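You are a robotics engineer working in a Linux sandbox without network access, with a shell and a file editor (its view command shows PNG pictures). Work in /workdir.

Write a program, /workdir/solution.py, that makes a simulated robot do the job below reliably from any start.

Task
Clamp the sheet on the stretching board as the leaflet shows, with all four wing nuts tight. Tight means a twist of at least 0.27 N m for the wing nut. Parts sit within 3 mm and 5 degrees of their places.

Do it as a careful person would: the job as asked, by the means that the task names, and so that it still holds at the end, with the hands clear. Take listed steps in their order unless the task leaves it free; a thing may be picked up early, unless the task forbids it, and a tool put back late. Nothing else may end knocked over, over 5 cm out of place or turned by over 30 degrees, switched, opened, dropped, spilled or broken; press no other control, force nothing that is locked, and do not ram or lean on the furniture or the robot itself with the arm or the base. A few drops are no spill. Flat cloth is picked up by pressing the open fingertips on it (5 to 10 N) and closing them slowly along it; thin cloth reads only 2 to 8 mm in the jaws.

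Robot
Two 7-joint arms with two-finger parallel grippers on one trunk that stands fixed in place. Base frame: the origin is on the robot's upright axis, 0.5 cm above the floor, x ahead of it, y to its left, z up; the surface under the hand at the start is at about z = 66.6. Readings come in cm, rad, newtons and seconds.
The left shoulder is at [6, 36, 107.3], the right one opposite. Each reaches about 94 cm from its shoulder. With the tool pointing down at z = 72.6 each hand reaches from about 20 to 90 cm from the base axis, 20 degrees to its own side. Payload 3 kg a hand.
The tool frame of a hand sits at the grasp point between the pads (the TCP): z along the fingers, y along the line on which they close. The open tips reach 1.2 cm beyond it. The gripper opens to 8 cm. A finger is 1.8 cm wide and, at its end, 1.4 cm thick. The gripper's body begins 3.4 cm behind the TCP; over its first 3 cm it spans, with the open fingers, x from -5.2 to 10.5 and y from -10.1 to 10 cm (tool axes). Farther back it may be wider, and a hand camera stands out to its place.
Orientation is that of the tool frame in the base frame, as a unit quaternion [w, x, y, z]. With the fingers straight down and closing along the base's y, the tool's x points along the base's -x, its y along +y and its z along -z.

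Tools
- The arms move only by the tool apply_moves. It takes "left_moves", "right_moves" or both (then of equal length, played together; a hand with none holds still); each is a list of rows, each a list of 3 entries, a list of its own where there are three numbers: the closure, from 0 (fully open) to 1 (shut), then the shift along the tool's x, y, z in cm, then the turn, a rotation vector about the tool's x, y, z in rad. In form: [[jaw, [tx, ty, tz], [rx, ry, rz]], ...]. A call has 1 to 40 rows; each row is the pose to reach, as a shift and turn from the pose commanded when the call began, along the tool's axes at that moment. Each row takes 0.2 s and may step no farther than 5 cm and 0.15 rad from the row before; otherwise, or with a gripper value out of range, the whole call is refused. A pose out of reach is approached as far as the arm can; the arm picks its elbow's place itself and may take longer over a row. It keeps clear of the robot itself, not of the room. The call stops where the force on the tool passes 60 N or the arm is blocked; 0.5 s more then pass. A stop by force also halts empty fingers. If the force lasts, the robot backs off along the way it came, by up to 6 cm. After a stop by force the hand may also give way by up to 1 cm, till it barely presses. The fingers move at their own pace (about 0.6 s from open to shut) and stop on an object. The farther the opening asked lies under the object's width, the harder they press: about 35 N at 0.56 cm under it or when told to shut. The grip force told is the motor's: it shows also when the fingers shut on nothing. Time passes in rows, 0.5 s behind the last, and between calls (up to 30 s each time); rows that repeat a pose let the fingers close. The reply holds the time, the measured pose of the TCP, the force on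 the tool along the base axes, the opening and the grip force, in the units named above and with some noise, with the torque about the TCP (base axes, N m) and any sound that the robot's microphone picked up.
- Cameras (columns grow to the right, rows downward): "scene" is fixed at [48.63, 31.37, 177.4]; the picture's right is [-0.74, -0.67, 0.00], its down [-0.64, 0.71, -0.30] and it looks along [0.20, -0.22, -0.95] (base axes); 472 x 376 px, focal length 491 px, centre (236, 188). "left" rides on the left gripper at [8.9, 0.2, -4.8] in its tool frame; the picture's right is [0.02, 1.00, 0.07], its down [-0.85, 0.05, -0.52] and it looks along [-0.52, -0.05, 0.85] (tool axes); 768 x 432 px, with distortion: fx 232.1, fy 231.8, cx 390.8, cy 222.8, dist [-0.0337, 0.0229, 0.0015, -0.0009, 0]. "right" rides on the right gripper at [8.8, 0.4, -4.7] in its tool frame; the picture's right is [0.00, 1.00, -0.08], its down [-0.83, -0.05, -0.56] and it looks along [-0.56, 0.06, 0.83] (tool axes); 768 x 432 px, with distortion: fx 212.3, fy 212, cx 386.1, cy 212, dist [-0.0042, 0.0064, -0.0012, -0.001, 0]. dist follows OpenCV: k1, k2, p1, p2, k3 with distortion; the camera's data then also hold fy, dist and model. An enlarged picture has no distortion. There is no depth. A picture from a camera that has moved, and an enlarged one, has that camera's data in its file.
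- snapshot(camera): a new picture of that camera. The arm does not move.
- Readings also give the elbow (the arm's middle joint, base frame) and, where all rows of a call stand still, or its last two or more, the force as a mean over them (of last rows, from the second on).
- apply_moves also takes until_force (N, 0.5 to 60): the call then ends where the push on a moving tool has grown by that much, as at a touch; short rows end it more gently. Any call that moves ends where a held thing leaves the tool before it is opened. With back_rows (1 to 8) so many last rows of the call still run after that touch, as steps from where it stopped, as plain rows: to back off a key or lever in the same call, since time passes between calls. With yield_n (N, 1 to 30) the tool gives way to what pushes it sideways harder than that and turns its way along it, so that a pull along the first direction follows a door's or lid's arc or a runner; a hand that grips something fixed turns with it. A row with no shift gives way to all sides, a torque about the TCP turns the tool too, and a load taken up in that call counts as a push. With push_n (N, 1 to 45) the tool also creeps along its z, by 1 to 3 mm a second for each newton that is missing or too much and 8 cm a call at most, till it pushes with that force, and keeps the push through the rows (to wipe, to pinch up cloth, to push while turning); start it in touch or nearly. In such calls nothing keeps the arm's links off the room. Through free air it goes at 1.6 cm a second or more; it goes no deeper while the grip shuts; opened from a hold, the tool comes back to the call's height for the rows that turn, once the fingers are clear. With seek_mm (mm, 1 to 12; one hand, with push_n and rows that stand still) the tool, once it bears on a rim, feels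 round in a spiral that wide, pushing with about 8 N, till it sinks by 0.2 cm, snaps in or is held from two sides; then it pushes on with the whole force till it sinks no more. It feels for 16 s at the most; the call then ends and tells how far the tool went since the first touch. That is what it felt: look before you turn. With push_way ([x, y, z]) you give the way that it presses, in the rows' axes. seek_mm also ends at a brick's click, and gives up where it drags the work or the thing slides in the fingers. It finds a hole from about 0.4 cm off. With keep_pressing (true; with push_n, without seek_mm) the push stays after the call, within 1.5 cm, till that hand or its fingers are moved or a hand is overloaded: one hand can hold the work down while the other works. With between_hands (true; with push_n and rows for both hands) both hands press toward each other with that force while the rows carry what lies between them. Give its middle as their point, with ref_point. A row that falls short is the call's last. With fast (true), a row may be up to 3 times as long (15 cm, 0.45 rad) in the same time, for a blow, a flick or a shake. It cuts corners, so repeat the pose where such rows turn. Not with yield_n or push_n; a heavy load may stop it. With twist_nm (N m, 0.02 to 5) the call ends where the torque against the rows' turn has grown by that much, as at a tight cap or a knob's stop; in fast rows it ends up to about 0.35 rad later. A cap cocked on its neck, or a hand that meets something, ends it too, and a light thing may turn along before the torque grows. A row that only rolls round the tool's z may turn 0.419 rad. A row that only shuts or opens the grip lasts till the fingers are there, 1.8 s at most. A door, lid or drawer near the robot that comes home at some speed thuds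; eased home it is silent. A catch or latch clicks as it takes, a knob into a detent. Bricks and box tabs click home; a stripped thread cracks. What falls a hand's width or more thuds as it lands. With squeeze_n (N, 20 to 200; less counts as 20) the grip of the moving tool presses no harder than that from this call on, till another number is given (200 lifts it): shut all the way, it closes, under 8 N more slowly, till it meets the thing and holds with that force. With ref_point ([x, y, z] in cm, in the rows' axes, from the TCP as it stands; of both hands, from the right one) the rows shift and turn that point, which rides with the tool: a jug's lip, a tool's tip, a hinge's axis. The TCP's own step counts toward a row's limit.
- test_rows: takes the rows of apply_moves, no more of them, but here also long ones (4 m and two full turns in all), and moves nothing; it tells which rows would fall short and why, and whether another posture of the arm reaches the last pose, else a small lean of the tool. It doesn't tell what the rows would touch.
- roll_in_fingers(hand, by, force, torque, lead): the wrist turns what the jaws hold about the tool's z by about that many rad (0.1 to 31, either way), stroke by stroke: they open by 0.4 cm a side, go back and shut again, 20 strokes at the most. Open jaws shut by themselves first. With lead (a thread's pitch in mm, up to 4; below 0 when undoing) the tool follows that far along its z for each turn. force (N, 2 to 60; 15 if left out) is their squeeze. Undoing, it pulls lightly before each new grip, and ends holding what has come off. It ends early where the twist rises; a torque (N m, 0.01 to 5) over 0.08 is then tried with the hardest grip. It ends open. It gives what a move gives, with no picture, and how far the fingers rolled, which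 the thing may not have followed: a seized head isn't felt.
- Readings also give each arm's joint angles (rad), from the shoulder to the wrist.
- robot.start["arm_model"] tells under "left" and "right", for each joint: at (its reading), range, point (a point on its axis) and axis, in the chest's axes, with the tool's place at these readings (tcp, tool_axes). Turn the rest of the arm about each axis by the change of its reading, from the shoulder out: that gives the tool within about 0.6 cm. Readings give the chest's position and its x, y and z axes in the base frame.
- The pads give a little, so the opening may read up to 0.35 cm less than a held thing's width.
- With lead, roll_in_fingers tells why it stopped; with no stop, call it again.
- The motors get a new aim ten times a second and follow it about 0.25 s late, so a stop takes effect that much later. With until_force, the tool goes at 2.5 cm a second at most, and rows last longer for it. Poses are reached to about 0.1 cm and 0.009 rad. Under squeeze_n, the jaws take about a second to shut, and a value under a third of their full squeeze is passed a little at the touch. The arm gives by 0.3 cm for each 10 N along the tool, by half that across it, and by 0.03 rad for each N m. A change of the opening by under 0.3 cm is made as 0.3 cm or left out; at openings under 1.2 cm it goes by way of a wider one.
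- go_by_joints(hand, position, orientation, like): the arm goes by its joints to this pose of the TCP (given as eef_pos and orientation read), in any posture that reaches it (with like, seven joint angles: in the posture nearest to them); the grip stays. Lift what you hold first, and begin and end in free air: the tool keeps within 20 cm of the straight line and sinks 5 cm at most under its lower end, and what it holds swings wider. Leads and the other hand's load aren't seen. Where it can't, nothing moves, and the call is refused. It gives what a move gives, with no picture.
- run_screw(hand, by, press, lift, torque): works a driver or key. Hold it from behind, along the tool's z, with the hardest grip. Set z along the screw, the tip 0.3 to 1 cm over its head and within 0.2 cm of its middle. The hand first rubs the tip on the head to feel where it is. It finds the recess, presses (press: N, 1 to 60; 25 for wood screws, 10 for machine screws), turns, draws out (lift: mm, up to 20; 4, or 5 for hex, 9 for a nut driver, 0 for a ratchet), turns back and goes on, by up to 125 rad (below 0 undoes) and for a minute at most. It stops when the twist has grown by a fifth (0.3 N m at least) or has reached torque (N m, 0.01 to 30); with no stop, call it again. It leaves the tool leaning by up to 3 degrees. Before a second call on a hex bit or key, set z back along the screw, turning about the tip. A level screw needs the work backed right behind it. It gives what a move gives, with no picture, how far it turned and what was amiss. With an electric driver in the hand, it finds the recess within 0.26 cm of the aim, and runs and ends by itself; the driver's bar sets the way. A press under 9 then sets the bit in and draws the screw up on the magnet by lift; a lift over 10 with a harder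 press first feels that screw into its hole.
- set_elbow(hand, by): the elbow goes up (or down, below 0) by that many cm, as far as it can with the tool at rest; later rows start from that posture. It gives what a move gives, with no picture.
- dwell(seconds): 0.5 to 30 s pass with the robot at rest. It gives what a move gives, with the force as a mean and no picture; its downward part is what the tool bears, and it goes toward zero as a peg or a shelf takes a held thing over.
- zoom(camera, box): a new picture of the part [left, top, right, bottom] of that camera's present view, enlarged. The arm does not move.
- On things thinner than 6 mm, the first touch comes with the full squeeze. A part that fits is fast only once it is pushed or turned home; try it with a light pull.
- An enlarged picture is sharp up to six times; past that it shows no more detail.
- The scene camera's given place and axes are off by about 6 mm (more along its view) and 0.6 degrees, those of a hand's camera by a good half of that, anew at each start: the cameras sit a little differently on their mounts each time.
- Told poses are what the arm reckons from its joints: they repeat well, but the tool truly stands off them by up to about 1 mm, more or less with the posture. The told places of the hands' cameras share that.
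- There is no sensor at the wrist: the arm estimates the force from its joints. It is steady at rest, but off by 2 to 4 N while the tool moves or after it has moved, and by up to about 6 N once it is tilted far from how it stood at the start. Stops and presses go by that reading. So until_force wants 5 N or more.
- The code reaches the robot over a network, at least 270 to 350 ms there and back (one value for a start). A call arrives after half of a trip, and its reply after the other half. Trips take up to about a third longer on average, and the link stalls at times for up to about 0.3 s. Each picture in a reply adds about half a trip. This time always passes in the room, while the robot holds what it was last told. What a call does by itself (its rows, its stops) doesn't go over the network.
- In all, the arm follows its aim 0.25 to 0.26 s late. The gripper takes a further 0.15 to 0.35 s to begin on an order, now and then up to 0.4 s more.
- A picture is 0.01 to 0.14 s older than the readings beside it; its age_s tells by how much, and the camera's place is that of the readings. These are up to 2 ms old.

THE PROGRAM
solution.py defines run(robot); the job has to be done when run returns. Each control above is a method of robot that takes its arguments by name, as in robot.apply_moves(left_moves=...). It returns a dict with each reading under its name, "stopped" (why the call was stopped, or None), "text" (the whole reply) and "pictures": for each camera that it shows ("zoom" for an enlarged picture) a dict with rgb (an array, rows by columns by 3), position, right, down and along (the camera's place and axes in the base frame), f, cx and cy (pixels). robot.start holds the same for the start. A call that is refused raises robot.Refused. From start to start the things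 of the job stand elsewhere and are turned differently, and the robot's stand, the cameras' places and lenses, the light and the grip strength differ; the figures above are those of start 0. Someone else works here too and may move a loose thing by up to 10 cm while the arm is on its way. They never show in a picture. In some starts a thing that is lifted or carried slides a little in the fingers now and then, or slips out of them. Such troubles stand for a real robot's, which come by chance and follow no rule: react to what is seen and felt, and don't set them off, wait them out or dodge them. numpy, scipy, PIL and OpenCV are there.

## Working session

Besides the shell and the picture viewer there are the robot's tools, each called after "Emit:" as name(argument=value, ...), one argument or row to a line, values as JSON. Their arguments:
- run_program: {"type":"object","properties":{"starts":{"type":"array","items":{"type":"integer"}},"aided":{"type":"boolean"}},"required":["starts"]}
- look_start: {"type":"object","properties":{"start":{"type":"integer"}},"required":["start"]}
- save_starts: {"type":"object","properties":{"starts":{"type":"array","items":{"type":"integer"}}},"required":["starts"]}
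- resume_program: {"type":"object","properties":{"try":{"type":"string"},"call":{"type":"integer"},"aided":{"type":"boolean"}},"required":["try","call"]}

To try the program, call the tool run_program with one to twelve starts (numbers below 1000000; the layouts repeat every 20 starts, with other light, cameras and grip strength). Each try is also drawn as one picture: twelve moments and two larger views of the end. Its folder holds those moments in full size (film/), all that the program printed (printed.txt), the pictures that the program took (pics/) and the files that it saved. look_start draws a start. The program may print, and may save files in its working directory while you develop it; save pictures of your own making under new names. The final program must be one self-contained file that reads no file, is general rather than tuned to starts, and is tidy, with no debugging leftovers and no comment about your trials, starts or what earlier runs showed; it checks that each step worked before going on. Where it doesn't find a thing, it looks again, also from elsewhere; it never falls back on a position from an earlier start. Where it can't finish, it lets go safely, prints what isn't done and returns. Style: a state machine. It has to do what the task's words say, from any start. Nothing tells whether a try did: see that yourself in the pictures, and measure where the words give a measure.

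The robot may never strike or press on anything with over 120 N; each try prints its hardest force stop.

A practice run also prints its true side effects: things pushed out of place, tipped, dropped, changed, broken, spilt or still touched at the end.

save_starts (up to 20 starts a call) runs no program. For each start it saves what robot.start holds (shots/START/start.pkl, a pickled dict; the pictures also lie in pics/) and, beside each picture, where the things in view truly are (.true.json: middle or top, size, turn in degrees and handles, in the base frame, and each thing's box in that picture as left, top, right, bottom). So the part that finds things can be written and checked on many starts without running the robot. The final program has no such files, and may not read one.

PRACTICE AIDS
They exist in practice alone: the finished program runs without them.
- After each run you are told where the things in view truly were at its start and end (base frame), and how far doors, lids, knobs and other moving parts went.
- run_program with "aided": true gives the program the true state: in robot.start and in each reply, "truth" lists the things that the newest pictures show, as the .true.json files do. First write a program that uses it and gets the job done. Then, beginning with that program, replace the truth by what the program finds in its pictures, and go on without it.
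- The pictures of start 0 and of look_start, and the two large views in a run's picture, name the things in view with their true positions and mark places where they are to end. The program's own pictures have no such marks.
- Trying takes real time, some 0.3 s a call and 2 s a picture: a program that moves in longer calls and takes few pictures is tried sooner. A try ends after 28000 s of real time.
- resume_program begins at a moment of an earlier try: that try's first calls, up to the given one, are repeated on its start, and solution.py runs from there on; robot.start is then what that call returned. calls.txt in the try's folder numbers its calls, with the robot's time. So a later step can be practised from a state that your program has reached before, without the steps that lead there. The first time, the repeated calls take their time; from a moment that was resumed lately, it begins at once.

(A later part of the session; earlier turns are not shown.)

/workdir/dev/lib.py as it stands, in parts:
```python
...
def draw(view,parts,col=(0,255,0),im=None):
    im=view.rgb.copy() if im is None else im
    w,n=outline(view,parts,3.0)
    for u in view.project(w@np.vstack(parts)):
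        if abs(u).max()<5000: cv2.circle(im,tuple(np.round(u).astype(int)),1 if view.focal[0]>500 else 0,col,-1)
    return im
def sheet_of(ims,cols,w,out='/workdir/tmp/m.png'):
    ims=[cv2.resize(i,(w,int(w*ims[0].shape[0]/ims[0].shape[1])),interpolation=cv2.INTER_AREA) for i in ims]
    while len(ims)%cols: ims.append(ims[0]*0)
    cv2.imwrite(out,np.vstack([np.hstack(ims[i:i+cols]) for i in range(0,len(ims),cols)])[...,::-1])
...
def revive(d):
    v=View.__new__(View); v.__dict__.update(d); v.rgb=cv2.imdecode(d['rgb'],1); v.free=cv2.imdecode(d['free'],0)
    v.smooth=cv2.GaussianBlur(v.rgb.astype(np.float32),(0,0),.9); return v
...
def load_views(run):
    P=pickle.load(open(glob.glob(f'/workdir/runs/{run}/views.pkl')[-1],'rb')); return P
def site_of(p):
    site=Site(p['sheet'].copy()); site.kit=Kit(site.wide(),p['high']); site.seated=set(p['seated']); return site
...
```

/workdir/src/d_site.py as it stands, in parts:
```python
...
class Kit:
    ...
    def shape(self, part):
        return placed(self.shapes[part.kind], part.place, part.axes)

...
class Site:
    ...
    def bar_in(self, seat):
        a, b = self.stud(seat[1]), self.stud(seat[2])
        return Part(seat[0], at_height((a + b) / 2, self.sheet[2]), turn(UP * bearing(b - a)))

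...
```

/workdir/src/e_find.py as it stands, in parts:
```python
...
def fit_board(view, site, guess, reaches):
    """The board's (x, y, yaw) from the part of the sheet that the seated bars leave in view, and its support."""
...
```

```bash
cd /workdir && for s in 120 129; do echo == $s; grep -n -E "twist|tighten|start_nut|fit_board|!!" runs/021_start$s/log.txt | sed -e 's/{//;s/}//' | cut -c1-190 | awk '/start_nut/{f=1} f' | head -70; done
```

```text
== 120
135: 698.5 #303  plan_nut -> start_nut 
136: 705.2 #305    fit in start_nut shift [-0.03 -0.07  0.05] turn [ 0.01 -0.02 -0.04] sup [0.94] TRUE [78.0, 9.9, 73.0] y-37.0 t0
138: 713.5 #308       l 'push_n': 6, 'twist_nm': 0.45 [77.97, 9.95, 71.69] yaw -2.22 F [-6.5, -0.6, 6.4] Mz 0.07 w 3.12 
139: 716.8 #310  start_nut -> tighten 
143: 736.1 #319       l 'twist_nm': 0.6 [77.95, 10.03, 71.23] yaw -2.22 F [3.0, -0.6, 0.0] Mz 0.05 w 1.21 
145: 745.9 #322       l 'twist_nm': 0.6 [77.85, 10.02, 71.18] yaw -2.22 F [-1.0, 0.5, -2.4] Mz 0.1 w 1.21 
147: 755.9 #325       l 'twist_nm': 0.6 [77.96, 10.02, 71.28] yaw -2.22 F [-0.1, -0.1, -0.5] Mz 0.0 w 1.21 
149: 765.0 #328       l 'twist_nm': 0.6 [77.96, 10.04, 71.3] yaw -2.22 F [-0.7, -1.3, 0.5] Mz 0.1 w 1.21 
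151: 774.3 #331       l 'twist_nm': 0.6 [77.86, 9.99, 71.24] yaw -2.22 F [0.2, -0.7, -1.7] Mz 0.17 w 1.21 
153: 783.6 #334       l 'twist_nm': 0.6 [77.87, 9.93, 71.34] yaw -2.22 F [-3.3, -1.2, 0.4] Mz 0.01 w 1.17 
155: 792.3 #337       l 'twist_nm': 0.6 [77.99, 10.01, 71.21] yaw -2.22 F [-2.3, -1.3, -0.2] Mz 0.1 w 1.17 
157: 801.0 #340       l 'twist_nm': 0.6 [77.98, 10.08, 71.24] yaw -2.22 F [-0.7, -2.1, 0.3] Mz 0.15 w 1.17 
159: 809.5 #343       l 'twist_nm': 0.6 [77.94, 9.97, 71.27] yaw -2.22 F [-0.2, -0.9, -0.3] Mz 0.02 w 1.17 
161: 818.9 #346       l 'twist_nm': 0.6 [77.92, 9.97, 71.33] yaw -2.20 F [-1.3, -3.6, -0.9] Mz 0.37 w 1.13 
163: 828.3 #349       l 'twist_nm': 0.6 [77.97, 10.06, 71.22] yaw -2.21 F [1.3, 0.0, -0.9] Mz 0.31 w 1.13 
167: 837.2 #352       l 'twist_nm': 0.6 [77.9, 9.97, 71.28] yaw -2.23 F [-2.1, -0.8, -1.1] Mz 0.16 w 1.13 
169: 846.2 #355       l 'twist_nm': 0.6 [77.92, 10.05, 71.24] yaw -2.22 F [-0.5, -0.7, -0.7] Mz 0.22 w 1.09 
171: 855.0 #358       l 'twist_nm': 0.6 [77.95, 10.0, 71.29] yaw -2.22 F [0.2, -2.8, -1.0] Mz 0.14 w 1.09 
173: 863.4 #361       l 'twist_nm': 0.6 [77.92, 10.06, 71.29] yaw -2.22 F [-1.3, -0.9, -0.3] Mz 0.22 w 1.13 
175: 872.4 #364       l 'twist_nm': 0.6 [77.88, 10.0, 71.21] yaw -2.22 F [-0.7, -1.6, -1.0] Mz 0.18 w 1.09 
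177: 880.7 #367       l 'twist_nm': 0.6 [78.0, 10.02, 71.29] yaw -2.22 F [-0.8, 0.1, -1.0] Mz 0.17 w 1.13 
179: 889.4 #370       l 'twist_nm': 0.6 [77.84, 9.97, 71.19] yaw -2.22 F [-0.4, -3.2, -0.4] Mz 0.02 w 1.13 
181: 898.0 #373       l 'twist_nm': 0.6 [77.95, 10.08, 71.3] yaw -2.22 F [0.4, 1.1, -0.8] Mz 0.17 w 1.13 
183: 907.0 #376       l 'twist_nm': 0.6 [77.97, 9.94, 71.23] yaw -2.22 F [-2.3, -1.3, -1.1] Mz 0.07 w 1.09 
185: 915.3 #379       l 'twist_nm': 0.6 [77.96, 10.11, 71.27] yaw -2.22 F [0.2, -0.5, -1.7] Mz 0.13 w 1.13 
187: 924.2 #382       l 'twist_nm': 0.6 [77.94, 9.89, 71.25] yaw -2.23 F [-2.5, -0.5, -0.7] Mz 0.2 w 1.13 
189: 932.7 #385       l 'twist_nm': 0.6 [77.86, 10.1, 71.33] yaw -2.23 F [-1.6, -1.0, 0.0] Mz 0.22 w 1.13 
191: 941.6 #388       l 'twist_nm': 0.6 [77.99, 9.86, 71.23] yaw -2.23 F [-0.6, -2.2, 0.3] Mz 0.14 w 1.13 
193: 950.3 #391       l 'twist_nm': 0.6 [77.88, 10.16, 71.23] yaw -2.23 F [-1.9, -0.6, -0.4] Mz 0.16 w 1.13 
195: 959.3 #394       l 'twist_nm': 0.6 [77.99, 9.93, 71.3] yaw -2.23 F [-1.5, -0.5, -1.2] Mz 0.18 w 1.13 
197: 968.6 #397       l 'twist_nm': 0.6 [77.91, 10.1, 71.22] yaw -2.23 F [0.5, -0.8, -1.0] Mz 0.12 w 1.13 
199: 977.1 #400       l 'twist_nm': 0.6 [77.91, 9.9, 71.26] yaw -2.23 F [-1.2, -1.8, -1.5] Mz 0.15 w 1.13 
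201: 985.9 #403       l 'twist_nm': 0.6 [77.91, 10.05, 71.26] yaw -2.23 F [-2.1, 0.2, -0.1] Mz 0.26 w 1.13 
203: 994.5 #406       l 'twist_nm': 0.6 [77.98, 10.01, 71.27] yaw -2.22 F [0.8, -2.2, -1.1] Mz 0.07 w 1.13 
205:1003.3 #409       l 'twist_nm': 0.6 [77.93, 10.08, 71.25] yaw -2.22 F [-0.9, 1.3, -0.6] Mz 0.18 w 1.13 
207:1012.2 #412       l 'twist_nm': 0.6 [77.92, 9.91, 71.26] yaw -2.22 F [-1.1, -1.2, -0.6] Mz 0.24 w 1.13 
209:1021.0 #415       l 'twist_nm': 0.6 [77.98, 10.09, 71.28] yaw -2.23 F [-2.2, -1.6, -0.3] Mz 0.22 w 1.13 
211:1029.9 #418       l 'twist_nm': 0.6 [77.86, 9.91, 71.24] yaw -2.23 F [-1.7, -0.7, -0.6] Mz 0.18 w 1.13 
213:1038.8 #421       l 'twist_nm': 0.6 [77.91, 10.12, 71.27] yaw -2.22 F [-1.5, -0.7, -0.1] Mz 0.23 w 1.13 
215:1047.4 #424       l 'twist_nm': 0.6 [77.94, 9.96, 71.25] yaw -2.22 F [-1.1, -1.5, -1.2] Mz 0.16 w 1.13 
217:1057.6 #427       l 'twist_nm': 0.6 [77.99, 10.13, 71.25] yaw -2.22 F [-1.3, 3.2, -0.3] Mz 0.28 w 1.09 
219:1066.8 #430       l 'twist_nm': 0.6 [77.88, 9.89, 71.31] yaw -2.23 F [-1.3, -1.3, -0.7] Mz 0.15 w 1.13 
221:1075.9 #433       l 'twist_nm': 0.6 [77.92, 10.16, 71.26] yaw -2.23 F [-3.5, 0.2, -0.6] Mz 0.34 w 1.13 
223:1085.2 #436       l 'twist_nm': 0.6 [78.04, 9.83, 71.25] yaw -2.23 F [-0.5, -1.4, -0.3] Mz 0.16 w 1.13 
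224:1088.6 #437   !! tighten the nut turns without getting tight
226:1130.5 #458    fit_board -> ([65.1   3.93  2.99], 0.02) TRUE [78.4, -4.4, 68.6] y56.0 t0
227:1130.5 #458    fit_board -> ([65.27  4.88  2.92], 0.04) TRUE [78.4, -4.4, 68.6] y56.0 t0
228:1130.5 #459    fit_board -> ([77.24  0.46  2.55], 0.45) TRUE [78.4, -4.4, 68.6] y56.0 t0
229:1134.7 #461    fit_board -> ([65.18  4.33  2.92], 0.04) TRUE [78.4, -4.4, 68.6] y56.0 t0
230:1134.7 #461    fit_board -> ([65.23  4.6   2.96], 0.03) TRUE [78.4, -4.4, 68.6] y56.0 t0
231:1134.7 #462    fit_board -> ([76.93  0.63  2.55], 0.44) TRUE [78.4, -4.4, 68.6] y56.0 t0
232:1139.9 #464    fit_board -> ([65.19  4.33  2.95], 0.05) TRUE [78.4, -4.4, 68.6] y56.0 t0
233:1139.9 #464    fit_board -> ([65.12  3.96  2.98], 0.03) TRUE [78.4, -4.4, 68.6] y56.0 t0
234:1139.9 #465    fit_board -> ([73.65 -5.39  2.56], 0.27) TRUE [78.4, -4.4, 68.6] y56.0 t0
235:1139.9 #465   !! survey the board isn't where it was
237:1178.3 #484    fit_board -> ([65.15  4.13  2.98], 0.03) TRUE [78.4, -4.4, 68.6] y56.0 t0
238:1178.3 #484    fit_board -> ([65.12  4.    3.01], 0.02) TRUE [78.4, -4.4, 68.6] y56.0 t0
239:1178.3 #485    fit_board -> ([77.17  0.53  2.55], 0.31) TRUE [78.4, -4.4, 68.6] y56.0 t0
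240:1182.5 #487    fit_board -> ([65.22  4.46  2.92], 0.04) TRUE [78.4, -4.4, 68.6] y56.0 t0
241:1182.5 #487    fit_board -> ([65.16  4.08  3.04], 0.03) TRUE [78.4, -4.4, 68.6] y56.0 t0
242:1182.5 #488    fit_board -> ([73.63 -5.3   2.56], 0.33) TRUE [78.4, -4.4, 68.6] y56.0 t0
243:1187.7 #490    fit_board -> ([65.22  4.46  2.93], 0.03) TRUE [78.4, -4.4, 68.6] y56.0 t0
244:1187.7 #490    fit_board -> ([65.09  3.81  3.  ], 0.03) TRUE [78.4, -4.4, 68.6] y56.0 t0
245:1187.7 #491    fit_board -> ([73.49 -5.22  2.56], 0.26) TRUE [78.4, -4.4, 68.6] y56.0 t0
246:1187.7 #491   !! survey the board isn't where it was
248:1224.8 #510    fit_board -> ([65.18  4.32  2.93], 0.02) TRUE [78.4, -4.4, 68.6] y56.0 t0
249:1224.8 #510    fit_board -> ([65.18  4.3   2.93], 0.03) TRUE [78.4, -4.4, 68.6] y56.0 t0
250:1224.8 #511    fit_board -> ([77.26  0.42  2.55], 0.48) TRUE [78.4, -4.4, 68.6] y56.0 t0
251:1229.0 #513    fit_board -> ([65.13  4.15  3.01], 0.04) TRUE [78.4, -4.4, 68.6] y56.0 t0
252:1229.0 #513    fit_board -> ([65.21  4.48  3.03], 0.03) TRUE [78.4, -4.4, 68.6] y56.0 t0
== 129
127: 570.1 #270  plan_nut -> start_nut 
128: 574.9 #272    fit in start_nut shift [-0.06  0.04  0.04] turn [0.   0.01 0.01] sup [0.99] TRUE [67.3, 12.5, 81.4] y-37.0 t0
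130: 583.7 #275       l 'push_n': 6, 'twist_nm': 0.45 [67.32, 12.65, 80.35] yaw -2.23 F [0.4, 3.0, 6.2] Mz 0.21 w 3.64 
131: 586.4 #277  start_nut -> tighten 
135: 606.0 #286       l 'twist_nm': 0.6 [67.24, 12.66, 79.34] yaw -2.24 F [2.1, -0.3, 2.0] Mz 0.1 w 1.4 
137: 614.5 #289       l 'twist_nm': 0.6 [67.08, 12.62, 79.4] yaw -2.24 F [2.1, 0.4, 0.6] Mz 0.17 w 1.4 
139: 622.7 #292       l 'twist_nm': 0.6 [67.09, 12.55, 79.36] yaw -2.24 F [-0.3, -0.8, 1.4] Mz 0.07 w 1.4 
141: 631.1 #295       l 'twist_nm': 0.6 [67.18, 12.66, 79.37] yaw -2.24 F [-0.4, -1.0, 0.6] Mz 0.15 w 1.4 
143: 639.4 #298       l 'twist_nm': 0.6 [67.31, 12.63, 79.38] yaw -2.24 F [3.5, 1.0, 0.3] Mz 0.1 w 1.4 
145: 648.9 #301       l 'twist_nm': 0.6 [67.06, 12.65, 79.42] yaw -2.23 F [1.3, 0.9, 1.9] Mz 0.05 w 1.4 
147: 658.0 #304       l 'twist_nm': 0.6 [67.12, 12.56, 79.33] yaw -2.24 F [-0.9, -1.5, 0.5] Mz 0.1 w 1.4 
149: 666.6 #307       l 'twist_nm': 0.6 [67.19, 12.61, 79.37] yaw -2.24 F [-0.8, -1.2, 1.0] Mz 0.09 w 1.4 
151: 675.0 #310       l 'twist_nm': 0.6 [67.25, 12.68, 79.4] yaw -2.24 F [0.3, 2.1, 2.4] Mz 0.3 w 1.4 
153: 683.4 #313       l 'twist_nm': 0.6 [67.18, 12.61, 79.41] yaw -2.24 F [1.8, 1.6, 0.6] Mz 0.06 w 1.4 
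155: 691.8 #316       l 'twist_nm': 0.6 [67.05, 12.53, 79.35] yaw -2.25 F [-1.6, 0.0, 0.8] Mz 0.17 w 1.4 
157: 700.1 #319       l 'twist_nm': 0.6 [67.29, 12.62, 79.46] yaw -0.86 F [-0.7, 1.0, 4.0] Mz 0.09 w 1.28 stopped in row 8 (left hand): the torque grew by the amount asked; the commanded
158: 703.5 #321  held_twist -> 0.35 open Mz 0.02
160: 706.5 #323       l 'twist_nm': 0.6 [67.33, 12.48, 79.47] yaw -1.18 F [1.5, -1.3, 1.8] Mz -0.02 w 1.28 stopped in row 3 (left hand): the torque grew by the amount asked; the commanded
161: 709.9 #325  held_twist -> 0.24 open Mz 0.06
163: 712.9 #327       l 'twist_nm': 0.6 [67.3, 12.43, 79.47] yaw -1.35 F [1.6, 0.3, 1.8] Mz -0.02 w 1.28 stopped in row 2 (left hand): the torque grew by the amount asked; the commanded
164: 716.3 #329  held_twist -> 0.27 open Mz 0.03
166: 719.6 #331       l 'twist_nm': 0.6 [67.23, 12.4, 79.47] yaw -1.54 F [0.6, -0.4, 1.2] Mz 0.02 w 1.28 stopped in row 2 (left hand): the torque grew by the amount asked; the commanded
167: 723.1 #333  held_twist -> 0.13 open Mz 0.17
169: 726.4 #335       l 'twist_nm': 0.6 [67.26, 12.38, 79.46] yaw -1.73 F [2.3, -0.1, 2.0] Mz -0.16 w 1.28 stopped in row 2 (left hand): the torque grew by the amount asked; the commanded
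170: 730.2 #337  held_twist -> 0.24 open Mz 0.10
172: 733.0 #339       l 'twist_nm': 0.6 [67.22, 12.31, 79.45] yaw -1.94 F [0.4, -0.2, 0.7] Mz 0.1 w 1.28 stopped in row 2 (left hand): the torque grew by the amount asked; the commanded
173: 736.4 #341  held_twist -> 0.22 open Mz 0.15
175: 739.4 #343       l 'twist_nm': 0.6 [67.17, 12.18, 79.45] yaw -2.31 F [1.3, -2.6, 0.1] Mz 0.27 w 1.32 
177: 745.0 #345   !! tighten the jaws aren't on the nut's hub
179: 784.7 #366    fit_board -> ([55.77  1.52  1.48], 0.06) TRUE [54.1, 14.7, 76.6] y-149.0 t0
180: 784.7 #366    fit_board -> ([55.38  1.58  1.45], 0.06) TRUE [54.1, 14.7, 76.6] y-149.0 t0
181: 784.7 #367    fit_board -> ([54.13 14.77  0.54], 1.00) TRUE [54.1, 14.7, 76.6] y-149.0 t0
186: 784.7 #367  choose -> tighten 
190: 814.9 #377       l 'twist_nm': 0.6 [70.13, 13.54, 79.35] yaw -2.19 F [3.7, -1.5, 0.2] Mz 0.54 w 1.32 
192: 821.7 #380       l 'twist_nm': 0.6 [70.04, 13.52, 79.32] yaw 0.15 F [-0.7, -0.3, 2.0] Mz 0.25 w 1.32 stopped in row 4 (left hand): the torque grew by the amount asked; the commanded
193: 825.1 #382  held_twist -> 0.30 open Mz 0.12
195: 827.9 #384       l 'twist_nm': 0.6 [70.09, 13.51, 79.32] yaw 0.02 F [0.5, 0.8, 0.7] Mz -0.05 w 1.32 stopped in row 2 (left hand): the torque grew by the amount asked; the commanded
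196: 831.4 #386  held_twist -> 0.12 open Mz 0.15
198: 834.4 #388       l 'twist_nm': 0.6 [70.0, 13.53, 79.32] yaw -0.13 F [0.7, 2.3, 2.0] Mz 0.15 w 1.32 stopped in row 2 (left hand): the torque grew by the amount asked; the commanded
199: 837.8 #390  held_twist -> 0.15 open Mz 0.06
201: 840.6 #392       l 'twist_nm': 0.6 [69.97, 13.47, 79.32] yaw -0.25 F [1.2, -0.8, 0.3] Mz -0.05 w 1.32 stopped in row 2 (left hand): the torque grew by the amount asked; the commanded
202: 844.0 #394  held_twist -> 0.50 open Mz 0.02
204: 852.3 #400  tighten -> choose 
207: 866.3 #408   !! plan_nut no wing nut is where one was seen
209: 903.1 #427    fit_board -> ([53.93 15.1   0.55], 0.04) TRUE [58.4, 24.7, 76.6] y171.0 t0
210: 903.1 #427    fit_board -> ([53.69 15.48  0.54], 0.07) TRUE [58.4, 24.7, 76.6] y171.0 t0
211: 903.1 #428    fit_board -> ([58.1  24.8  -0.16], 1.00) TRUE [58.4, 24.7, 76.6] y171.0 t0
239: 990.8 #470    fit_board -> ([58.08 24.71 -0.16], 0.97) TRUE [58.4, 24.7, 76.6] y171.0 t0
244:1011.8 #480  plan_nut -> start_nut 
245:1016.3 #482    fit in start_nut shift [-0.01 -0.02  0.  ] turn [0.02 0.02 0.05] sup [0.93] TRUE [72.7, 32.0, 81.3] y-4.0 t0
247:1025.0 #485       l 'push_n': 6, 'twist_nm': 0.45 [72.86, 32.08, 80.37] yaw -1.63 F [0.4, 4.9, 4.6] Mz 0.0 w 3.64 
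248:1028.5 #487  start_nut -> tighten 
252:1046.4 #496       l 'twist_nm': 0.6 [72.8, 31.86, 79.34] yaw -1.63 F [3.1, 0.6, 2.6] Mz 0.06 w 1.4 
254:1054.6 #499       l 'twist_nm': 0.6 [72.55, 31.93, 79.36] yaw -1.63 F [-1.5, -1.6, 0.6] Mz 0.01 w 1.4 
256:1063.5 #502       l 'twist_nm': 0.6 [72.85, 32.06, 79.43] yaw -1.63 F [1.4, 0.1, 0.3] Mz 0.1 w 1.4 
258:1073.4 #505       l 'twist_nm': 0.6 [72.79, 31.97, 79.35] yaw -1.63 F [0.9, 2.2, 1.4] Mz 0.07 w 1.4 
260:1083.0 #508       l 'twist_nm': 0.6 [72.64, 31.87, 79.42] yaw -1.63 F [-1.2, -1.3, 1.2] Mz 0.07 w 1.4 
262:1091.5 #511       l 'twist_nm': 0.6 [72.68, 31.89, 79.4] yaw -1.64 F [-1.6, -3.4, 2.5] Mz 0.23 w 1.4 
264:1099.9 #514       l 'twist_nm': 0.6 [72.81, 32.03, 79.41] yaw -1.63 F [-0.3, 0.8, 2.1] Mz -0.02 w 1.4 
266:1108.6 #517       l 'twist_nm': 0.6 [72.79, 31.99, 79.42] yaw -1.64 F [4.7, 0.4, 1.2] Mz 0.07 w 1.4 
268:1117.0 #520       l 'twist_nm': 0.6 [72.67, 31.89, 79.39] yaw -1.64 F [-2.5, -2.7, 0.8] Mz 0.13 w 1.4 
270:1125.5 #523       l 'twist_nm': 0.6 [72.66, 31.94, 79.39] yaw -1.63 F [-0.1, -0.4, 1.0] Mz 0.11 w 1.4 
272:1133.7 #526       l 'twist_nm': 0.6 [72.83, 32.06, 79.41] yaw -1.64 F [1.7, 2.2, 0.7] Mz 0.18 w 1.36 
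274:1141.3 #529       l 'twist_nm': 0.6 [72.72, 31.99, 79.45] yaw -0.18 F [-1.0, 0.5, 1.8] Mz -0.04 w 1.28 stopped in row 8 (left hand): the torque grew by the amount asked; the commanded
275:1144.7 #531  held_twist -> 0.11 open Mz 0.08
277:1147.7 #533       l 'twist_nm': 0.6 [72.72, 31.98, 79.45] yaw -0.37 F [-0.3, 1.3, 2.2] Mz -0.01 w 1.28 stopped in row 2 (left hand): the torque grew by the amount asked; the commanded
278:1151.1 #535  held_twist -> 0.12 open Mz 0.09
280:1153.8 #537       l 'twist_nm': 0.6 [72.68, 31.96, 79.47] yaw -0.56 F [-1.0, 0.1, 1.1] Mz 0.21 w 1.28 stopped in row 2 (left hand): the torque grew by the amount asked; the commanded
281:1157.4 #539  held_twist -> 0.18 open Mz 0.01
283:1160.2 #541       l 'twist_nm': 0.6 [72.67, 31.93, 79.47] yaw -0.76 F [0.4, -0.2, -0.1] Mz -0.04 w 1.28 stopped in row 2 (left hand): the torque grew by the amount asked; the commanded
```

```bash
cd /workdir && sed -n 156,170p runs/021_start120/log.txt | cut -c1-220; grep -h TEXT runs/021_*/log.txt | cut -c12-200 | sed 's/^[0-9 ]*//' | sort | uniq -c | sort -rn | head -20; for s in 123 130 135 139 127; do echo == $s; grep -E "torque grew|held_twist|tighten|fit_board.*, (0\.[6-9]|1\.)" runs/021_start$s/log.txt | sed -e 's/{//;s/}//;s/stopped in/S/;s/(left hand.*//;s/(right hand.*//' | cut -c1-150 | awk '/twist/{f=1} f' | head -34; done
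```

```text
 797.5 #339       l {'squeeze_n': 200} [77.98, 10.07, 71.29] yaw 0.92 F [-2.2, -0.9, -0.9] Mz 0.03 w 1.17 
 801.0 #340       l {'twist_nm': 0.6} [77.98, 10.08, 71.24] yaw -2.22 F [-0.7, -2.1, 0.3] Mz 0.15 w 1.17 
 806.1 #342       l {'squeeze_n': 200} [77.9, 9.97, 71.29] yaw 0.92 F [-3.5, -0.1, 0.8] Mz 0.07 w 1.17 
 809.5 #343       l {'twist_nm': 0.6} [77.94, 9.97, 71.27] yaw -2.22 F [-0.2, -0.9, -0.3] Mz 0.02 w 1.17 
 815.0 #345       l {'squeeze_n': 200} [77.95, 10.06, 71.36] yaw 0.93 F [-0.7, -2.3, 0.1] Mz 0.11 w 1.17 
 818.9 #346       l {'twist_nm': 0.6} [77.92, 9.97, 71.33] yaw -2.20 F [-1.3, -3.6, -0.9] Mz 0.37 w 1.13 
 824.0 #348       l {'squeeze_n': 200} [77.95, 10.08, 71.22] yaw 0.92 F [0.6, -0.2, -1.3] Mz 0.3 w 1.09 
 828.3 #349       l {'twist_nm': 0.6} [77.97, 10.06, 71.22] yaw -2.21 F [1.3, 0.0, -0.9] Mz 0.31 w 1.13 
 828.3 #349      TEXT heard: thud
 831.5 #350      TEXT heard: thud
 833.4 #351       l {'squeeze_n': 200} [77.88, 10.05, 71.29] yaw 0.93 F [-1.5, -0.4, -2.0] Mz 0.31 w 1.13 
 837.2 #352       l {'twist_nm': 0.6} [77.9, 9.97, 71.28] yaw -2.23 F [-2.1, -0.8, -1.1] Mz 0.16 w 1.13 
 842.6 #354       l {'squeeze_n': 200} [77.9, 10.08, 71.24] yaw 0.92 F [0.7, -0.8, -0.4] Mz 0.32 w 1.13 
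 846.2 #355       l {'twist_nm': 0.6} [77.92, 10.05, 71.24] yaw -2.22 F [-0.5, -0.7, -0.7] Mz 0.22 w 1.09 
 851.6 #357       l {'squeeze_n': 200} [77.87, 10.08, 71.3] yaw 0.92 F [-3.6, -0.6, 1.5] Mz 0.18 w 1.09 
      2 TEXT heard: thud
      1 TEXT the left tool went since the first touch: [-0.52, 0.34, -0.07]
      1 TEXT the left tool went since the first touch: [-0.33, 0.74, -0.08]
      1 TEXT right hand out of reach, approached as far as the arm can: row 6 (row 6: joint 1 at its end (1 is at the shoulder); short by 1.9 cm and 0.0 rad)
== 123
 967.0 #413       l 'twist_nm': 0.6 [61.97, 10.5, 69.99] yaw -0.40 F [1.2, -0.5, -0.7] Mz -0.19 w 1.11 S row 6 
 970.6 #415  held_twist -> 0.23 open Mz 0.02
 974.0 #417       l 'twist_nm': 0.6 [62.01, 10.47, 69.99] yaw -0.85 F [1.3, -0.8, -0.9] Mz -0.03 w 1.11 S row 3 
 977.5 #419  held_twist -> 0.23 open Mz -0.11
 980.8 #421       l 'twist_nm': 0.6 [62.02, 10.46, 69.99] yaw -1.02 F [1.2, -1.1, 1.0] Mz -0.2 w 1.11 S row 2 
 984.5 #423  held_twist -> 0.00 open Mz -0.23
 987.7 #425       l 'twist_nm': 0.6 [62.01, 10.47, 69.97] yaw -1.17 F [0.7, -0.6, 0.1] Mz -0.04 w 1.11 S row 2 
 991.4 #427  held_twist -> 0.16 open Mz -0.01
 994.2 #429       l 'twist_nm': 0.6 [62.05, 10.4, 70.01] yaw -1.30 F [1.4, -1.7, -0.7] Mz -0.12 w 1.11 S row 2 
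 997.9 #431  held_twist -> 0.30 open Mz 0.02
1000.8 #433       l 'twist_nm': 0.6 [62.08, 10.35, 69.99] yaw -1.45 F [2.4, -1.5, -1.3] Mz -0.06 w 1.11 S row 2 
1004.2 #435  held_twist -> 0.00 open Mz 0.01
1007.6 #437       l 'twist_nm': 0.6 [62.13, 10.28, 69.96] yaw -1.62 F [3.5, -3.4, -0.3] Mz 0.2 w 1.11 S row 2 
1011.2 #439  held_twist -> 0.44 open Mz 0.27
1021.5 #445  tighten -> choose 
1114.2 #488    fit_board -> ([50.29  2.98  1.18], 1.00) TRUE [50.3, 3.1, 67.3] y-113.0 t0
1176.8 #518    fit_board -> ([50.29  2.98  1.18], 0.98) TRUE [50.3, 3.1, 67.3] y-113.0 t0
1200.0 #526    fit_board -> ([50.35  2.95  1.18], 0.94) TRUE [50.3, 3.1, 67.3] y-113.0 t0
1242.8 #544  start_nut -> tighten 
1373.7 #592       r 'twist_nm': 0.6 [53.22, -10.26, 70.05] yaw 2.05 F [-2.6, -0.9, 1.6] Mz 0.37 w 1.12 S row 3 
1377.7 #594  held_twist -> 0.73 open Mz 0.02
1388.6 #600  tighten -> choose 
1443.9 #625    fit_board -> ([50.4   2.93  1.16], 0.97) TRUE [50.6, 3.4, 67.3] y-114.0 t0
1497.9 #654    fit_board -> ([50.44  2.91  1.16], 0.95) TRUE [50.6, 3.4, 67.3] y-114.0 t0
1520.6 #662    fit_board -> ([50.4   2.93  1.16], 0.94) TRUE [50.6, 3.4, 67.3] y-114.0 t0
1575.3 #691    fit_board -> ([50.43  2.92  1.15], 0.98) TRUE [50.6, 3.4, 67.3] y-114.0 t0
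1598.1 #699    fit_board -> ([50.38  2.94  1.16], 0.97) TRUE [50.6, 3.4, 67.3] y-114.0 t0
1652.1 #728    fit_board -> ([50.44  2.92  1.16], 0.94) TRUE [50.6, 3.4, 67.3] y-114.0 t0
1674.7 #736    fit_board -> ([50.4   2.94  1.16], 0.92) TRUE [50.6, 3.4, 67.3] y-114.0 t0
1728.5 #765    fit_board -> ([50.43  2.92  1.15], 0.97) TRUE [50.6, 3.4, 67.3] y-114.0 t0
1751.3 #773    fit_board -> ([50.42  2.93  1.16], 0.95) TRUE [50.6, 3.4, 67.3] y-114.0 t0
1805.7 #802    fit_board -> ([50.43  2.92  1.15], 0.98) TRUE [50.6, 3.4, 67.3] y-114.0 t0
1828.8 #810    fit_board -> ([50.42  2.93  1.16], 0.94) TRUE [50.6, 3.4, 67.3] y-114.0 t0
== 130
1075.0 #475       l 'twist_nm': 0.6 [68.37, 6.84, 79.09] yaw 0.03 F [-1.0, 0.4, -0.3] Mz -0.19 w 1.16 S row 4 
1078.6 #477  held_twist -> 0.13 open Mz -0.04
1081.7 #479       l 'twist_nm': 0.6 [68.36, 6.89, 79.11] yaw -0.17 F [1.0, 2.0, -0.4] Mz -0.16 w 1.18 S row 2 
1085.4 #481  held_twist -> 0.31 open Mz -0.20
1088.3 #483       l 'twist_nm': 0.6 [68.29, 6.79, 79.12] yaw -0.29 F [-0.1, 2.3, -0.8] Mz -0.19 w 1.18 S row 2 
1091.8 #485  held_twist -> 0.21 open Mz -0.07
1096.3 #487       l 'twist_nm': 0.6 [68.27, 6.76, 79.12] yaw -1.46 F [3.3, 0.3, 0.2] Mz 0.19 w 1.18 S row 5 
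1100.0 #489  held_twist -> 0.28 open Mz 0.19
1103.7 #491       l 'twist_nm': 0.6 [68.28, 6.86, 79.14] yaw -2.06 F [-0.3, 0.1, -0.2] Mz -0.07 w 1.18 S row 4 
1107.6 #493  held_twist -> 0.47 open Mz -0.01
1118.8 #499  tighten -> choose 
== 135
 751.8 #325       l 'twist_nm': 0.6 [72.89, 2.52, 73.48] yaw -1.02 F [-0.3, 0.9, 1.5] Mz 0.03 w 1.16 S row 9 
 755.3 #327  held_twist -> 0.46 open Mz -0.08
 764.5 #333  tighten -> choose 
 855.8 #381    fit_board -> ([59.7   8.1   0.23], 1.00) TRUE [59.5, 8.1, 70.7] y13.0 t0
 892.6 #398  start_nut -> tighten 
1028.7 #446       l 'twist_nm': 0.6 [68.97, 18.73, 73.5] yaw -0.67 F [0.8, -0.2, 0.8] Mz -0.05 w 1.16 S row 9 
1032.1 #448  held_twist -> 0.01 open Mz -0.13
1035.0 #450       l 'twist_nm': 0.6 [68.96, 18.74, 73.5] yaw -0.88 F [-1.5, 0.8, 1.3] Mz -0.13 w 1.16 S row 2 
1038.4 #452  held_twist -> 0.01 open Mz -0.03
1041.2 #454       l 'twist_nm': 0.6 [68.97, 18.74, 73.5] yaw -1.06 F [1.6, -1.7, 1.5] Mz -0.18 w 1.16 S row 2 
1045.1 #456  held_twist -> 0.05 open Mz -0.15
1048.1 #458       l 'twist_nm': 0.6 [69.03, 18.7, 73.49] yaw -1.26 F [1.8, 0.2, -0.2] Mz -0.02 w 1.16 S row 2 
1051.5 #460  held_twist -> 0.22 open Mz -0.12
1054.5 #462       l 'twist_nm': 0.6 [69.04, 18.6, 73.48] yaw -1.39 F [0.4, -1.5, 0.7] Mz -0.01 w 1.16 S row 2 
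1058.0 #464  held_twist -> 0.29 open Mz -0.09
1060.8 #466       l 'twist_nm': 0.6 [69.06, 18.56, 73.48] yaw -1.55 F [-0.1, -0.7, 0.8] Mz 0.02 w 1.16 S row 2 
1064.4 #468  held_twist -> 0.15 open Mz -0.02
1067.3 #470       l 'twist_nm': 0.6 [69.1, 18.46, 73.49] yaw -1.73 F [2.9, -1.7, 2.1] Mz -0.01 w 1.16 S row 3 
1070.8 #472  held_twist -> 0.24 open Mz -0.04
1073.8 #474       l 'twist_nm': 0.6 [69.07, 18.41, 73.49] yaw -1.87 F [1.5, -0.9, 0.4] Mz 0.27 w 1.16 S row 2 
1077.2 #476  held_twist -> 0.51 open Mz -0.07
1088.0 #482  tighten -> choose 
1149.5 #508    fit_board -> ([56.11 12.18 -0.19], 1.00) TRUE [55.8, 12.2, 70.7] y-11.0 t0
1210.4 #537    fit_board -> ([56.1  12.11 -0.19], 1.00) TRUE [55.8, 12.2, 70.7] y-11.0 t0
1254.0 #562    fit_board -> ([56.1  12.1  -0.19], 1.00) TRUE [55.8, 12.2, 70.7] y-11.0 t0
1290.7 #579  start_nut -> tighten 
1421.2 #627       l 'twist_nm': 0.6 [42.47, 6.38, 73.56] yaw 0.01 F [-2.4, 2.4, 2.1] Mz -0.02 w 1.14 S row 4 
1424.6 #629  held_twist -> 0.22 open Mz -0.06
1427.4 #631       l 'twist_nm': 0.6 [42.42, 6.35, 73.61] yaw -0.15 F [-1.2, 2.7, 1.5] Mz 0.17 w 1.14 S row 2 
1430.8 #633  held_twist -> 0.64 open Mz -0.14
1439.5 #639  tighten -> choose 
1486.1 #663    fit_board -> ([55.39  9.49 -0.44], 0.94) TRUE [56.6, 8.9, 70.7] y-25.0 t0
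1536.9 #690    fit_board -> ([55.42  9.55 -0.44], 0.94) TRUE [56.6, 8.9, 70.7] y-25.0 t0
1558.9 #698    fit_board -> ([55.39  9.46 -0.44], 0.95) TRUE [56.6, 8.9, 70.7] y-25.0 t0
== 139
 973.0 #427       l 'twist_nm': 0.6 [75.94, 7.79, 69.76] yaw -1.08 F [2.5, 0.7, 0.7] Mz 0.1 w 1.2 S row 9 
 976.8 #429  held_twist -> 0.16 open Mz 0.15
 979.9 #431       l 'twist_nm': 0.6 [75.95, 7.8, 69.77] yaw -1.45 F [2.3, 1.6, 2.6] Mz -0.22 w 1.2 S row 3 
 983.9 #433  held_twist -> 0.16 open Mz 0.07
 987.2 #435       l 'twist_nm': 0.6 [75.97, 7.74, 69.76] yaw -1.58 F [2.6, -1.1, -0.4] Mz -0.03 w 1.2 S row 2 
 990.8 #437  held_twist -> 0.21 open Mz 0.06
 994.0 #439       l 'twist_nm': 0.6 [75.98, 7.79, 69.76] yaw -1.74 F [2.3, -0.9, 0.8] Mz 0.05 w 1.2 S row 2 
 997.6 #441  held_twist -> 0.21 open Mz 0.05
1000.8 #443       l 'twist_nm': 0.6 [75.97, 7.75, 69.76] yaw -1.88 F [1.8, -0.9, -0.5] Mz 0.1 w 1.2 S row 2 
1004.4 #445  held_twist -> 0.08 open Mz 0.20
1007.4 #447       l 'twist_nm': 0.6 [75.97, 7.73, 69.75] yaw -2.02 F [0.6, 1.8, 1.9] Mz 0.11 w 1.2 S row 2 
1011.3 #449  held_twist -> 0.51 open Mz 0.00
1022.6 #455  tighten -> choose 
1135.7 #499    fit_board -> ([61.39  3.34  2.82], 1.00) TRUE [61.5, 3.3, 67.0] y-18.0 t0
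1176.0 #516  start_nut -> tighten 
1298.1 #560       r 'twist_nm': 0.6 [70.33, -8.83, 69.78] yaw 0.23 F [2.0, -0.6, 0.8] Mz -0.26 w 1.2 S row 9 
1301.7 #562  held_twist -> 0.41 open Mz -0.15
1310.5 #568  tighten -> choose 
1420.0 #618    fit_board -> ([61.41  3.41  2.82], 0.98) TRUE [61.2, 3.4, 67.0] y-18.0 t0
1461.6 #635  start_nut -> tighten 
1524.8 #659   !! tighten S row 3 
1568.7 #680    fit_board -> ([61.36  3.24  2.78], 0.98) TRUE [60.3, 3.6, 67.0] y-20.0 t0
1568.7 #680  choose -> tighten 
1586.0 #685   !! tighten the nut doesn't sit on its stud
1625.8 #704    fit_board -> ([61.37  3.26  2.78], 0.97) TRUE [60.3, 3.6, 67.0] y-20.0 t0
1715.8 #745    fit_board -> ([75.35  6.38  2.72], 1.00) TRUE [75.0, 5.9, 67.5] y-24.0 t3
1731.7 #752    fit_board -> ([75.12  6.1   2.72], 0.89) TRUE [75.0, 5.9, 67.5] y-24.0 t3
1785.2 #779    fit_board -> ([75.28  6.46  2.72], 1.00) TRUE [75.0, 5.9, 67.5] y-24.0 t3
1808.2 #787    fit_board -> ([75.12  6.07  2.72], 0.89) TRUE [75.0, 5.9, 67.5] y-24.0 t3
1864.4 #814    fit_board -> ([75.28  6.43  2.72], 1.00) TRUE [75.0, 5.9, 67.5] y-24.0 t3
1887.3 #822    fit_board -> ([75.13  6.09  2.72], 0.89) TRUE [75.0, 5.9, 67.5] y-24.0 t3
== 127
```

```bash
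cd /workdir && awk '$1>1280 && $1<1740' runs/021_start139/log.txt | grep -v squeeze | sed -e 's/{//;s/}//' | cut -c1-210 | head -90
```

```text
1280.4 #554       r 'twist_nm': 0.6 [70.46, -9.39, 69.83] yaw -0.88 F [2.5, -10.2, 0.7] Mz 0.15 w 1.2 
1289.4 #557       r 'twist_nm': 0.6 [70.3, -9.07, 69.7] yaw -0.88 F [2.3, -7.7, 0.1] Mz -0.01 w 1.2 
1298.1 #560       r 'twist_nm': 0.6 [70.33, -8.83, 69.78] yaw 0.23 F [2.0, -0.6, 0.8] Mz -0.26 w 1.2 stopped in row 9 (right hand): the torque grew by the amount asked; the commande
1301.7 #562  held_twist -> 0.41 open Mz -0.15
1310.5 #568    measure_nut -> nut[70.05 -8.87 68.17] x[ 0.83  0.55 -0.01] z[ 0.01 -0.    1.  ] TRUE [70.1, -8.8, 69.0] y-146.0 t0
1310.5 #568  tighten -> choose 
1310.5 #568  choose -> plan_nut 
1319.0 #572    measure_nut -> nut[ 40.49 -39.33  65.61] x[1.   0.1  0.01] z[ 0.1  -0.99 -0.01] TRUE [40.6, -40.2, 65.6] y6.0 t90
1319.0 #573    nut_grasp -> grasp right [ 40.61 -40.61  66.04] yaw -1.47 pitch 0.00 open 4.8 cost 1.22 
1325.7 #575    fit in take shift [0.03 0.05 0.08] turn [-0.  0.  0.] sup [0.99] TRUE [40.6, -40.2, 65.6] y6.0 t90
1331.7 #577       r 'until_force': 7 [40.59, -40.57, 66.11] yaw -1.48 F [0.8, -0.1, 0.8] Mz 0.01 w 4.8 stopped in row 15 (right hand): the force on the tool changed by as much as was 
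1335.5 #579  plan_nut -> put_down 
1335.5 #580      test ['row 8, 9, 10, 11 (row 8: joint 7 at its end (1 is at the shoulder); short by 1.4 cm and 1.833 rad; another posture of the arm reaches the last pose)']
1335.5 #581      test ['row 8, 9, 10, 11 (row 8: joint 7 at its end (1 is at the shoulder); short by 1.7 cm and 2.059 rad; another posture of the arm reaches the last pose)']
1335.5 #582      test ['row 8, 9, 10, 11 (row 8: joint 7 at its end (1 is at the shoulder); short by 1.5 cm and 1.868 rad; another posture of the arm reaches the last pose)']
1335.5 #583      test ['row 8, 9, 10, 11 (row 8: joint 7 at its end (1 is at the shoulder); short by 1.3 cm and 1.798 rad; another posture of the arm reaches the last pose)']
1335.5 #584      test ['row 8, 9, 10, 11 (row 8: joint 7 at its end (1 is at the shoulder); short by 1.4 cm and 1.833 rad; another posture of the arm reaches the last pose)']
1335.5 #585      test ['row 8, 9, 10, 11, 12 (row 8: joint 7 at its end (1 is at the shoulder); short by 1.2 cm and 1.728 rad; another posture of the arm reaches the last pos']
1335.5 #586      test ['row 8, 9 (row 8: joint 7 at its end (1 is at the shoulder); short by 2.1 cm and 2.129 rad; another posture of the arm reaches the last pose)']
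1335.5 #587    put_down -> ([63.86  2.86 67.91], yaw 1.31 pitch -0.01) 
1350.0 #590       r 'until_force': 6.0 [63.9, 2.92, 67.92] yaw 1.31 F [0.3, -1.2, 0.5] Mz 0.01 w 3.45 stopped in row 9 (right hand): the force on the tool changed by as much as was a
1353.1 #592  put_down -> choose 
1353.1 #592  choose -> plan_nut 
1359.6 #596    measure_nut -> nut[63.75  1.67 67.4 ] x[-0.92  0.25  0.3 ] z[ 0.25  0.97 -0.03] TRUE [64.0, 2.6, 67.4] y165.0 t90
1366.9 #598    nut_grasp -> grasp left [64.02  2.74 68.02] yaw -1.83 pitch -0.18 open 4.8 cost 0.65 
1374.2 #600    fit in take shift [ 0.01  0.02 -0.03] turn [ 0.01 -0.   -0.  ] sup [0.99] TRUE [64.0, 2.6, 67.4] y165.0 t90
1380.6 #602       l 'until_force': 7 [64.06, 2.8, 68.05] yaw -1.83 F [1.8, -1.4, 0.3] Mz -0.02 w 4.62 stopped in row 16 (left hand): the force on the tool changed by as much as was a
1384.2 #604  plan_nut -> put_down 
1384.2 #605    put_down -> ([59.43  4.24 68.4 ], yaw 0.26 pitch 0.80) 
1394.7 #608       l 'until_force': 6.0 [59.49, 4.23, 68.34] yaw 0.27 F [1.5, -0.9, 2.2] Mz 0.05 w 3.33 
1397.8 #610  put_down -> choose 
1397.8 #610  choose -> plan_nut 
1413.5 #615    measure_nut -> nut[59.94  4.09 66.72] x[-0.49  0.87 -0.01] z[-0.02  0.    1.  ] TRUE [60.0, 4.2, 67.6] y-59.0 t0
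1413.5 #616    nut_grasp -> grasp right [59.92  4.09 68.46] yaw 0.51 pitch 0.00 open 4.8 cost -0.25 
1420.0 #618    fit_board -> ([61.41  3.41  2.82], 0.98) TRUE [61.2, 3.4, 67.0] y-18.0 t0
1428.8 #622    measure_stud -> [46.63 -1.11 69.19] off [-0.21 -0.1   0.05] kz 1.056
1433.4 #624    fit in take shift [ 0.03 -0.    0.  ] turn [-0.    0.    0.01] sup [1.] TRUE [60.0, 4.2, 67.6] y-59.0 t0
1439.3 #626       r 'until_force': 7 [59.91, 4.09, 68.48] yaw 0.51 F [0.5, 0.2, -0.7] Mz 0.06 w 4.71 
1443.2 #628  plan_nut -> start_nut 
1448.8 #630    fit in start_nut shift [-0.04  0.02  0.04] turn [ 0.02  0.01 -0.01] sup [0.9] TRUE [46.5, -1.0, 71.6] y59.0 t0
1454.8 #632       r 'until_force': 7 [46.73, -1.18, 70.35] yaw 2.58 F [0.7, 0.3, 1.4] Mz -0.02 w 3.39 stopped in row 15 (right hand): the force on the tool changed by as much as was 
1457.9 #633       r 'push_n': 6, 'twist_nm': 0.45 [46.61, -1.07, 70.32] yaw -0.55 F [-1.3, -0.9, 5.7] Mz -0.12 w 3.39 
1461.6 #635  start_nut -> tighten 
1468.9 #639    measure_nut -> nut[46.56 -1.17 68.66] x[ 0.51  0.86 -0.01] z[0.01 0.01 1.  ] TRUE [46.6, -1.1, 69.5] y-120.0 t0
1475.8 #642       r 'until_force': 8 [46.61, -1.18, 69.77] yaw 1.04 F [1.4, -0.2, 0.0] Mz -0.02 w 4.59 
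1480.1 #644       r 'twist_nm': 0.6 [46.61, -1.07, 69.75] yaw -0.56 F [1.7, 3.1, 0.4] Mz 0.09 w 1.29 
1489.5 #647       r 'twist_nm': 0.6 [46.68, -1.27, 69.77] yaw -0.57 F [4.2, 1.2, 0.4] Mz -0.11 w 1.29 
1498.7 #650       r 'twist_nm': 0.6 [46.75, -1.33, 69.72] yaw -0.57 F [8.1, -3.4, 0.5] Mz -0.12 w 1.29 
1508.2 #653       r 'twist_nm': 0.6 [46.42, -1.2, 69.73] yaw -0.57 F [6.3, -3.9, -1.1] Mz 0.04 w 1.29 
1517.3 #656       r 'twist_nm': 0.6 [45.8, -0.74, 69.81] yaw -0.55 F [-10.8, 1.1, 2.0] Mz -0.1 w 1.29 
1524.8 #659       r 'twist_nm': 0.6 [47.14, -1.47, 69.79] yaw 1.98 F [1.4, -1.4, 0.1] Mz -0.02 w 0.0 stopped in row 3 (right hand): the held thing left the tool; the commanded pose 
1524.8 #659   !! tighten stopped in row 3 (right hand): the held thing left the tool; the commanded pose is now the measured one
1528.3 #661  recover -> survey 
1568.7 #680    fit_board -> ([61.36  3.24  2.78], 0.98) TRUE [60.3, 3.6, 67.0] y-20.0 t0
1568.7 #680    find_surroundings -> (([71.9  26.25 -0.57], [ 42.86 -23.2   -0.35]), 'leaflet': 'B[ 88.4  -13.92  77.09]', 'wall 1': 'B[102.86  48.57 114.83]') 
1568.7 #680    room_in_front -> 28.31 
1568.7 #680  survey -> choose 
1568.7 #680    loose [('nut', [88.7, 31.6, 64.8])] table 64.83
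1568.7 #680  choose -> tighten 
1586.0 #685    measure_nut -> nut[45.61 -0.38 68.44] x[ 0.77  0.64 -0.01] z[ 0.01 -0.    1.  ] TRUE [45.7, -0.3, 69.3] y-140.0 t0
1586.0 #685   !! tighten the nut doesn't sit on its stud
1586.0 #685  recover -> survey 
1625.8 #704    fit_board -> ([61.37  3.26  2.78], 0.97) TRUE [60.3, 3.6, 67.0] y-20.0 t0
1625.8 #704    find_surroundings -> (([71.87 26.31 -0.57], [ 42.75 -23.25  -0.37]), 'leaflet': 'B[ 88.91 -12.9   77.09]', 'wall 1': 'B[ 99.36  50.59 114.83]') 
1625.8 #704    room_in_front -> 23.81 
1625.8 #704  survey -> choose 
1625.8 #704    loose [('short', [49.2, 9.1, 66.9]), ('nut', [88.5, 31.6, 64.8]), ('nut', [45.8, -0.1, 66.7])] table 64.83
1625.8 #704  choose -> plan_nut 
1643.2 #709    measure_nut -> nut[45.61 -0.42 68.46] x[ 0.77  0.64 -0.  ] z[ 0.01 -0.01  1.  ] TRUE [45.7, -0.3, 69.3] y-140.0 t0
1643.2 #710    nut_grasp -> grasp right [45.51 -0.24 70.25] yaw 2.11 pitch -0.18 open 4.8 cost 0.93 
1649.7 #712    fit in take shift [ 0.13 -0.03 -0.04] turn [-0.   -0.    0.01] sup [1.] TRUE [45.7, -0.3, 69.3] y-140.0 t0
1655.5 #714       r 'until_force': 7 [45.48, -0.2, 70.25] yaw 2.12 F [2.6, -0.8, -0.3] Mz 0.0 w 4.8 
1659.5 #716  plan_nut -> put_down 
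1659.5 #717    put_down -> ([61.62  3.34 68.49], yaw 0.52 pitch -0.17) 
1666.8 #719       r  [61.81, 3.44, 69.9] yaw 0.52 F [-0.2, 1.2, 0.1] Mz -0.03 w 2.25 stopped in row 4 (right hand): the held thing left the tool; the commanded pose 
1666.8 #719   !! put_down stopped in row 4 (right hand): the held thing left the tool; the commanded pose is now the measured one
1666.8 #720    put_down -> ([61.62  3.34 68.49], yaw 0.52 pitch -0.17) 
1671.5 #722       r  [61.58, 3.43, 69.97] yaw 0.53 F [1.2, 0.5, 0.0] Mz 0.09 w 0.84 stopped in row 3 (right hand): the held thing left the tool; the commanded pose 
1671.5 #722   !! put_down stopped in row 3 (right hand): the held thing left the tool; the commanded pose is now the measured one
1672.8 #723       r 'until_force': 8 [61.5, 3.55, 69.99] yaw 0.53 F [-0.8, 0.6, 1.1] Mz -0.06 w 0.27 stopped in row 2 (right hand): the force on the tool changed by as much as was a
1676.2 #725  recover -> survey 
1715.8 #744    fit_board -> ([61.37  3.26  2.78], 0.00) TRUE [75.0, 5.9, 67.5] y-24.0 t3
1715.8 #744    fit_board -> ([61.37  3.26  2.78], 0.00) TRUE [75.0, 5.9, 67.5] y-24.0 t3
1715.8 #745    fit_board -> ([75.35  6.38  2.72], 1.00) TRUE [75.0, 5.9, 67.5] y-24.0 t3
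1715.8 #745    find_surroundings -> (([74.5  28.28 -0.35], [ 42.84 -23.22  -0.36]), 'leaflet': 'B[ 92.55 -16.8   77.09]') 
1715.8 #745    room_in_front -> 37.81 
1715.8 #745  survey -> choose 
1715.8 #745    loose [('short', [63.2, 9.5, 66.6]), ('nut', [89.6, 34.8, 64.8]), ('nut', [60.7, 3.0, 66.7]), ('nut', [91.2, 6.9, 66.7])] table 64.83
1715.8 #745  choose -> plan_nut 
1726.3 #749    measure_nut -> nut[60.07  2.87 68.48] x[0.86 0.5  0.05] z[-0.02 -0.05  1.  ] TRUE [60.1, 2.8, 69.4] y-149.0 t3
```

```bash
cd /workdir && cat > tmp/t.py <<'E'
exec(open('dev/lib.py').read())
ims=[]
for run,call in (('021_start139',680),('021_start135',663),('021_start123',625)):
    P=load_views(run); p=[q for q in P if q['call']==call][0]; v=revive(p['view']); site=site_of(p)
    print(p['by'],p['seated'],site.sheet)
    x,s=fit_board(v,site,site.sheet[[0,1,3]],(0.35,0.2,0.12)); print(x,s)
    x2,s=fit_board(v,site,site.sheet[[0,1,3]],(1.5,0.8,0.35,0.2,0.12)); print(x2,s,[t['centre'] for t in p['truth'] if 'board' in t['name']])
    site.sheet[[0,1,3]]=x
    ims.append(draw(v,[q for seat in site.seated for q in site.kit.shape(site.bar_in(seat))]))
sheet_of(ims,2,760)
E
python3 tmp/t.py
```

```text
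['survey', 'track_board', 'look_at_sheet', 'look_from'] {('long', 3, 0), ('short', 0, 1), ('short', 2, 3), ('long', 1, 2)} [61.407  3.411 66.682  2.817 23.898 16.765]
[61.364  3.241  2.779] 0.971830985915493
[61.351  3.246  2.779] 0.9788732394366197 [[60.3, 3.6, 67.0]]
['plan_nut', 'track_board', 'look_at_sheet', 'look_from'] {('long', 3, 0), ('short', 0, 1), ('short', 2, 3), ('long', 1, 2)} [56.098 12.104 70.48  -0.191 22.763 15.97 ]
[56.076 11.988 -0.203] 0.13043478260869565
[55.394  9.488 -0.437] 0.9496402877697842 [[56.6, 8.9, 70.7]]
['plan_nut', 'track_board', 'look_at_sheet', 'look_from'] {('long', 3, 0), ('short', 0, 1), ('short', 2, 3), ('long', 1, 2)} [50.35   2.954 67.073  1.182 21.895 15.339]
[50.398  2.929  1.156] 0.9709302325581395
[50.4    2.933  1.156] 0.9709302325581395 [[50.6, 3.4, 67.3]]
```

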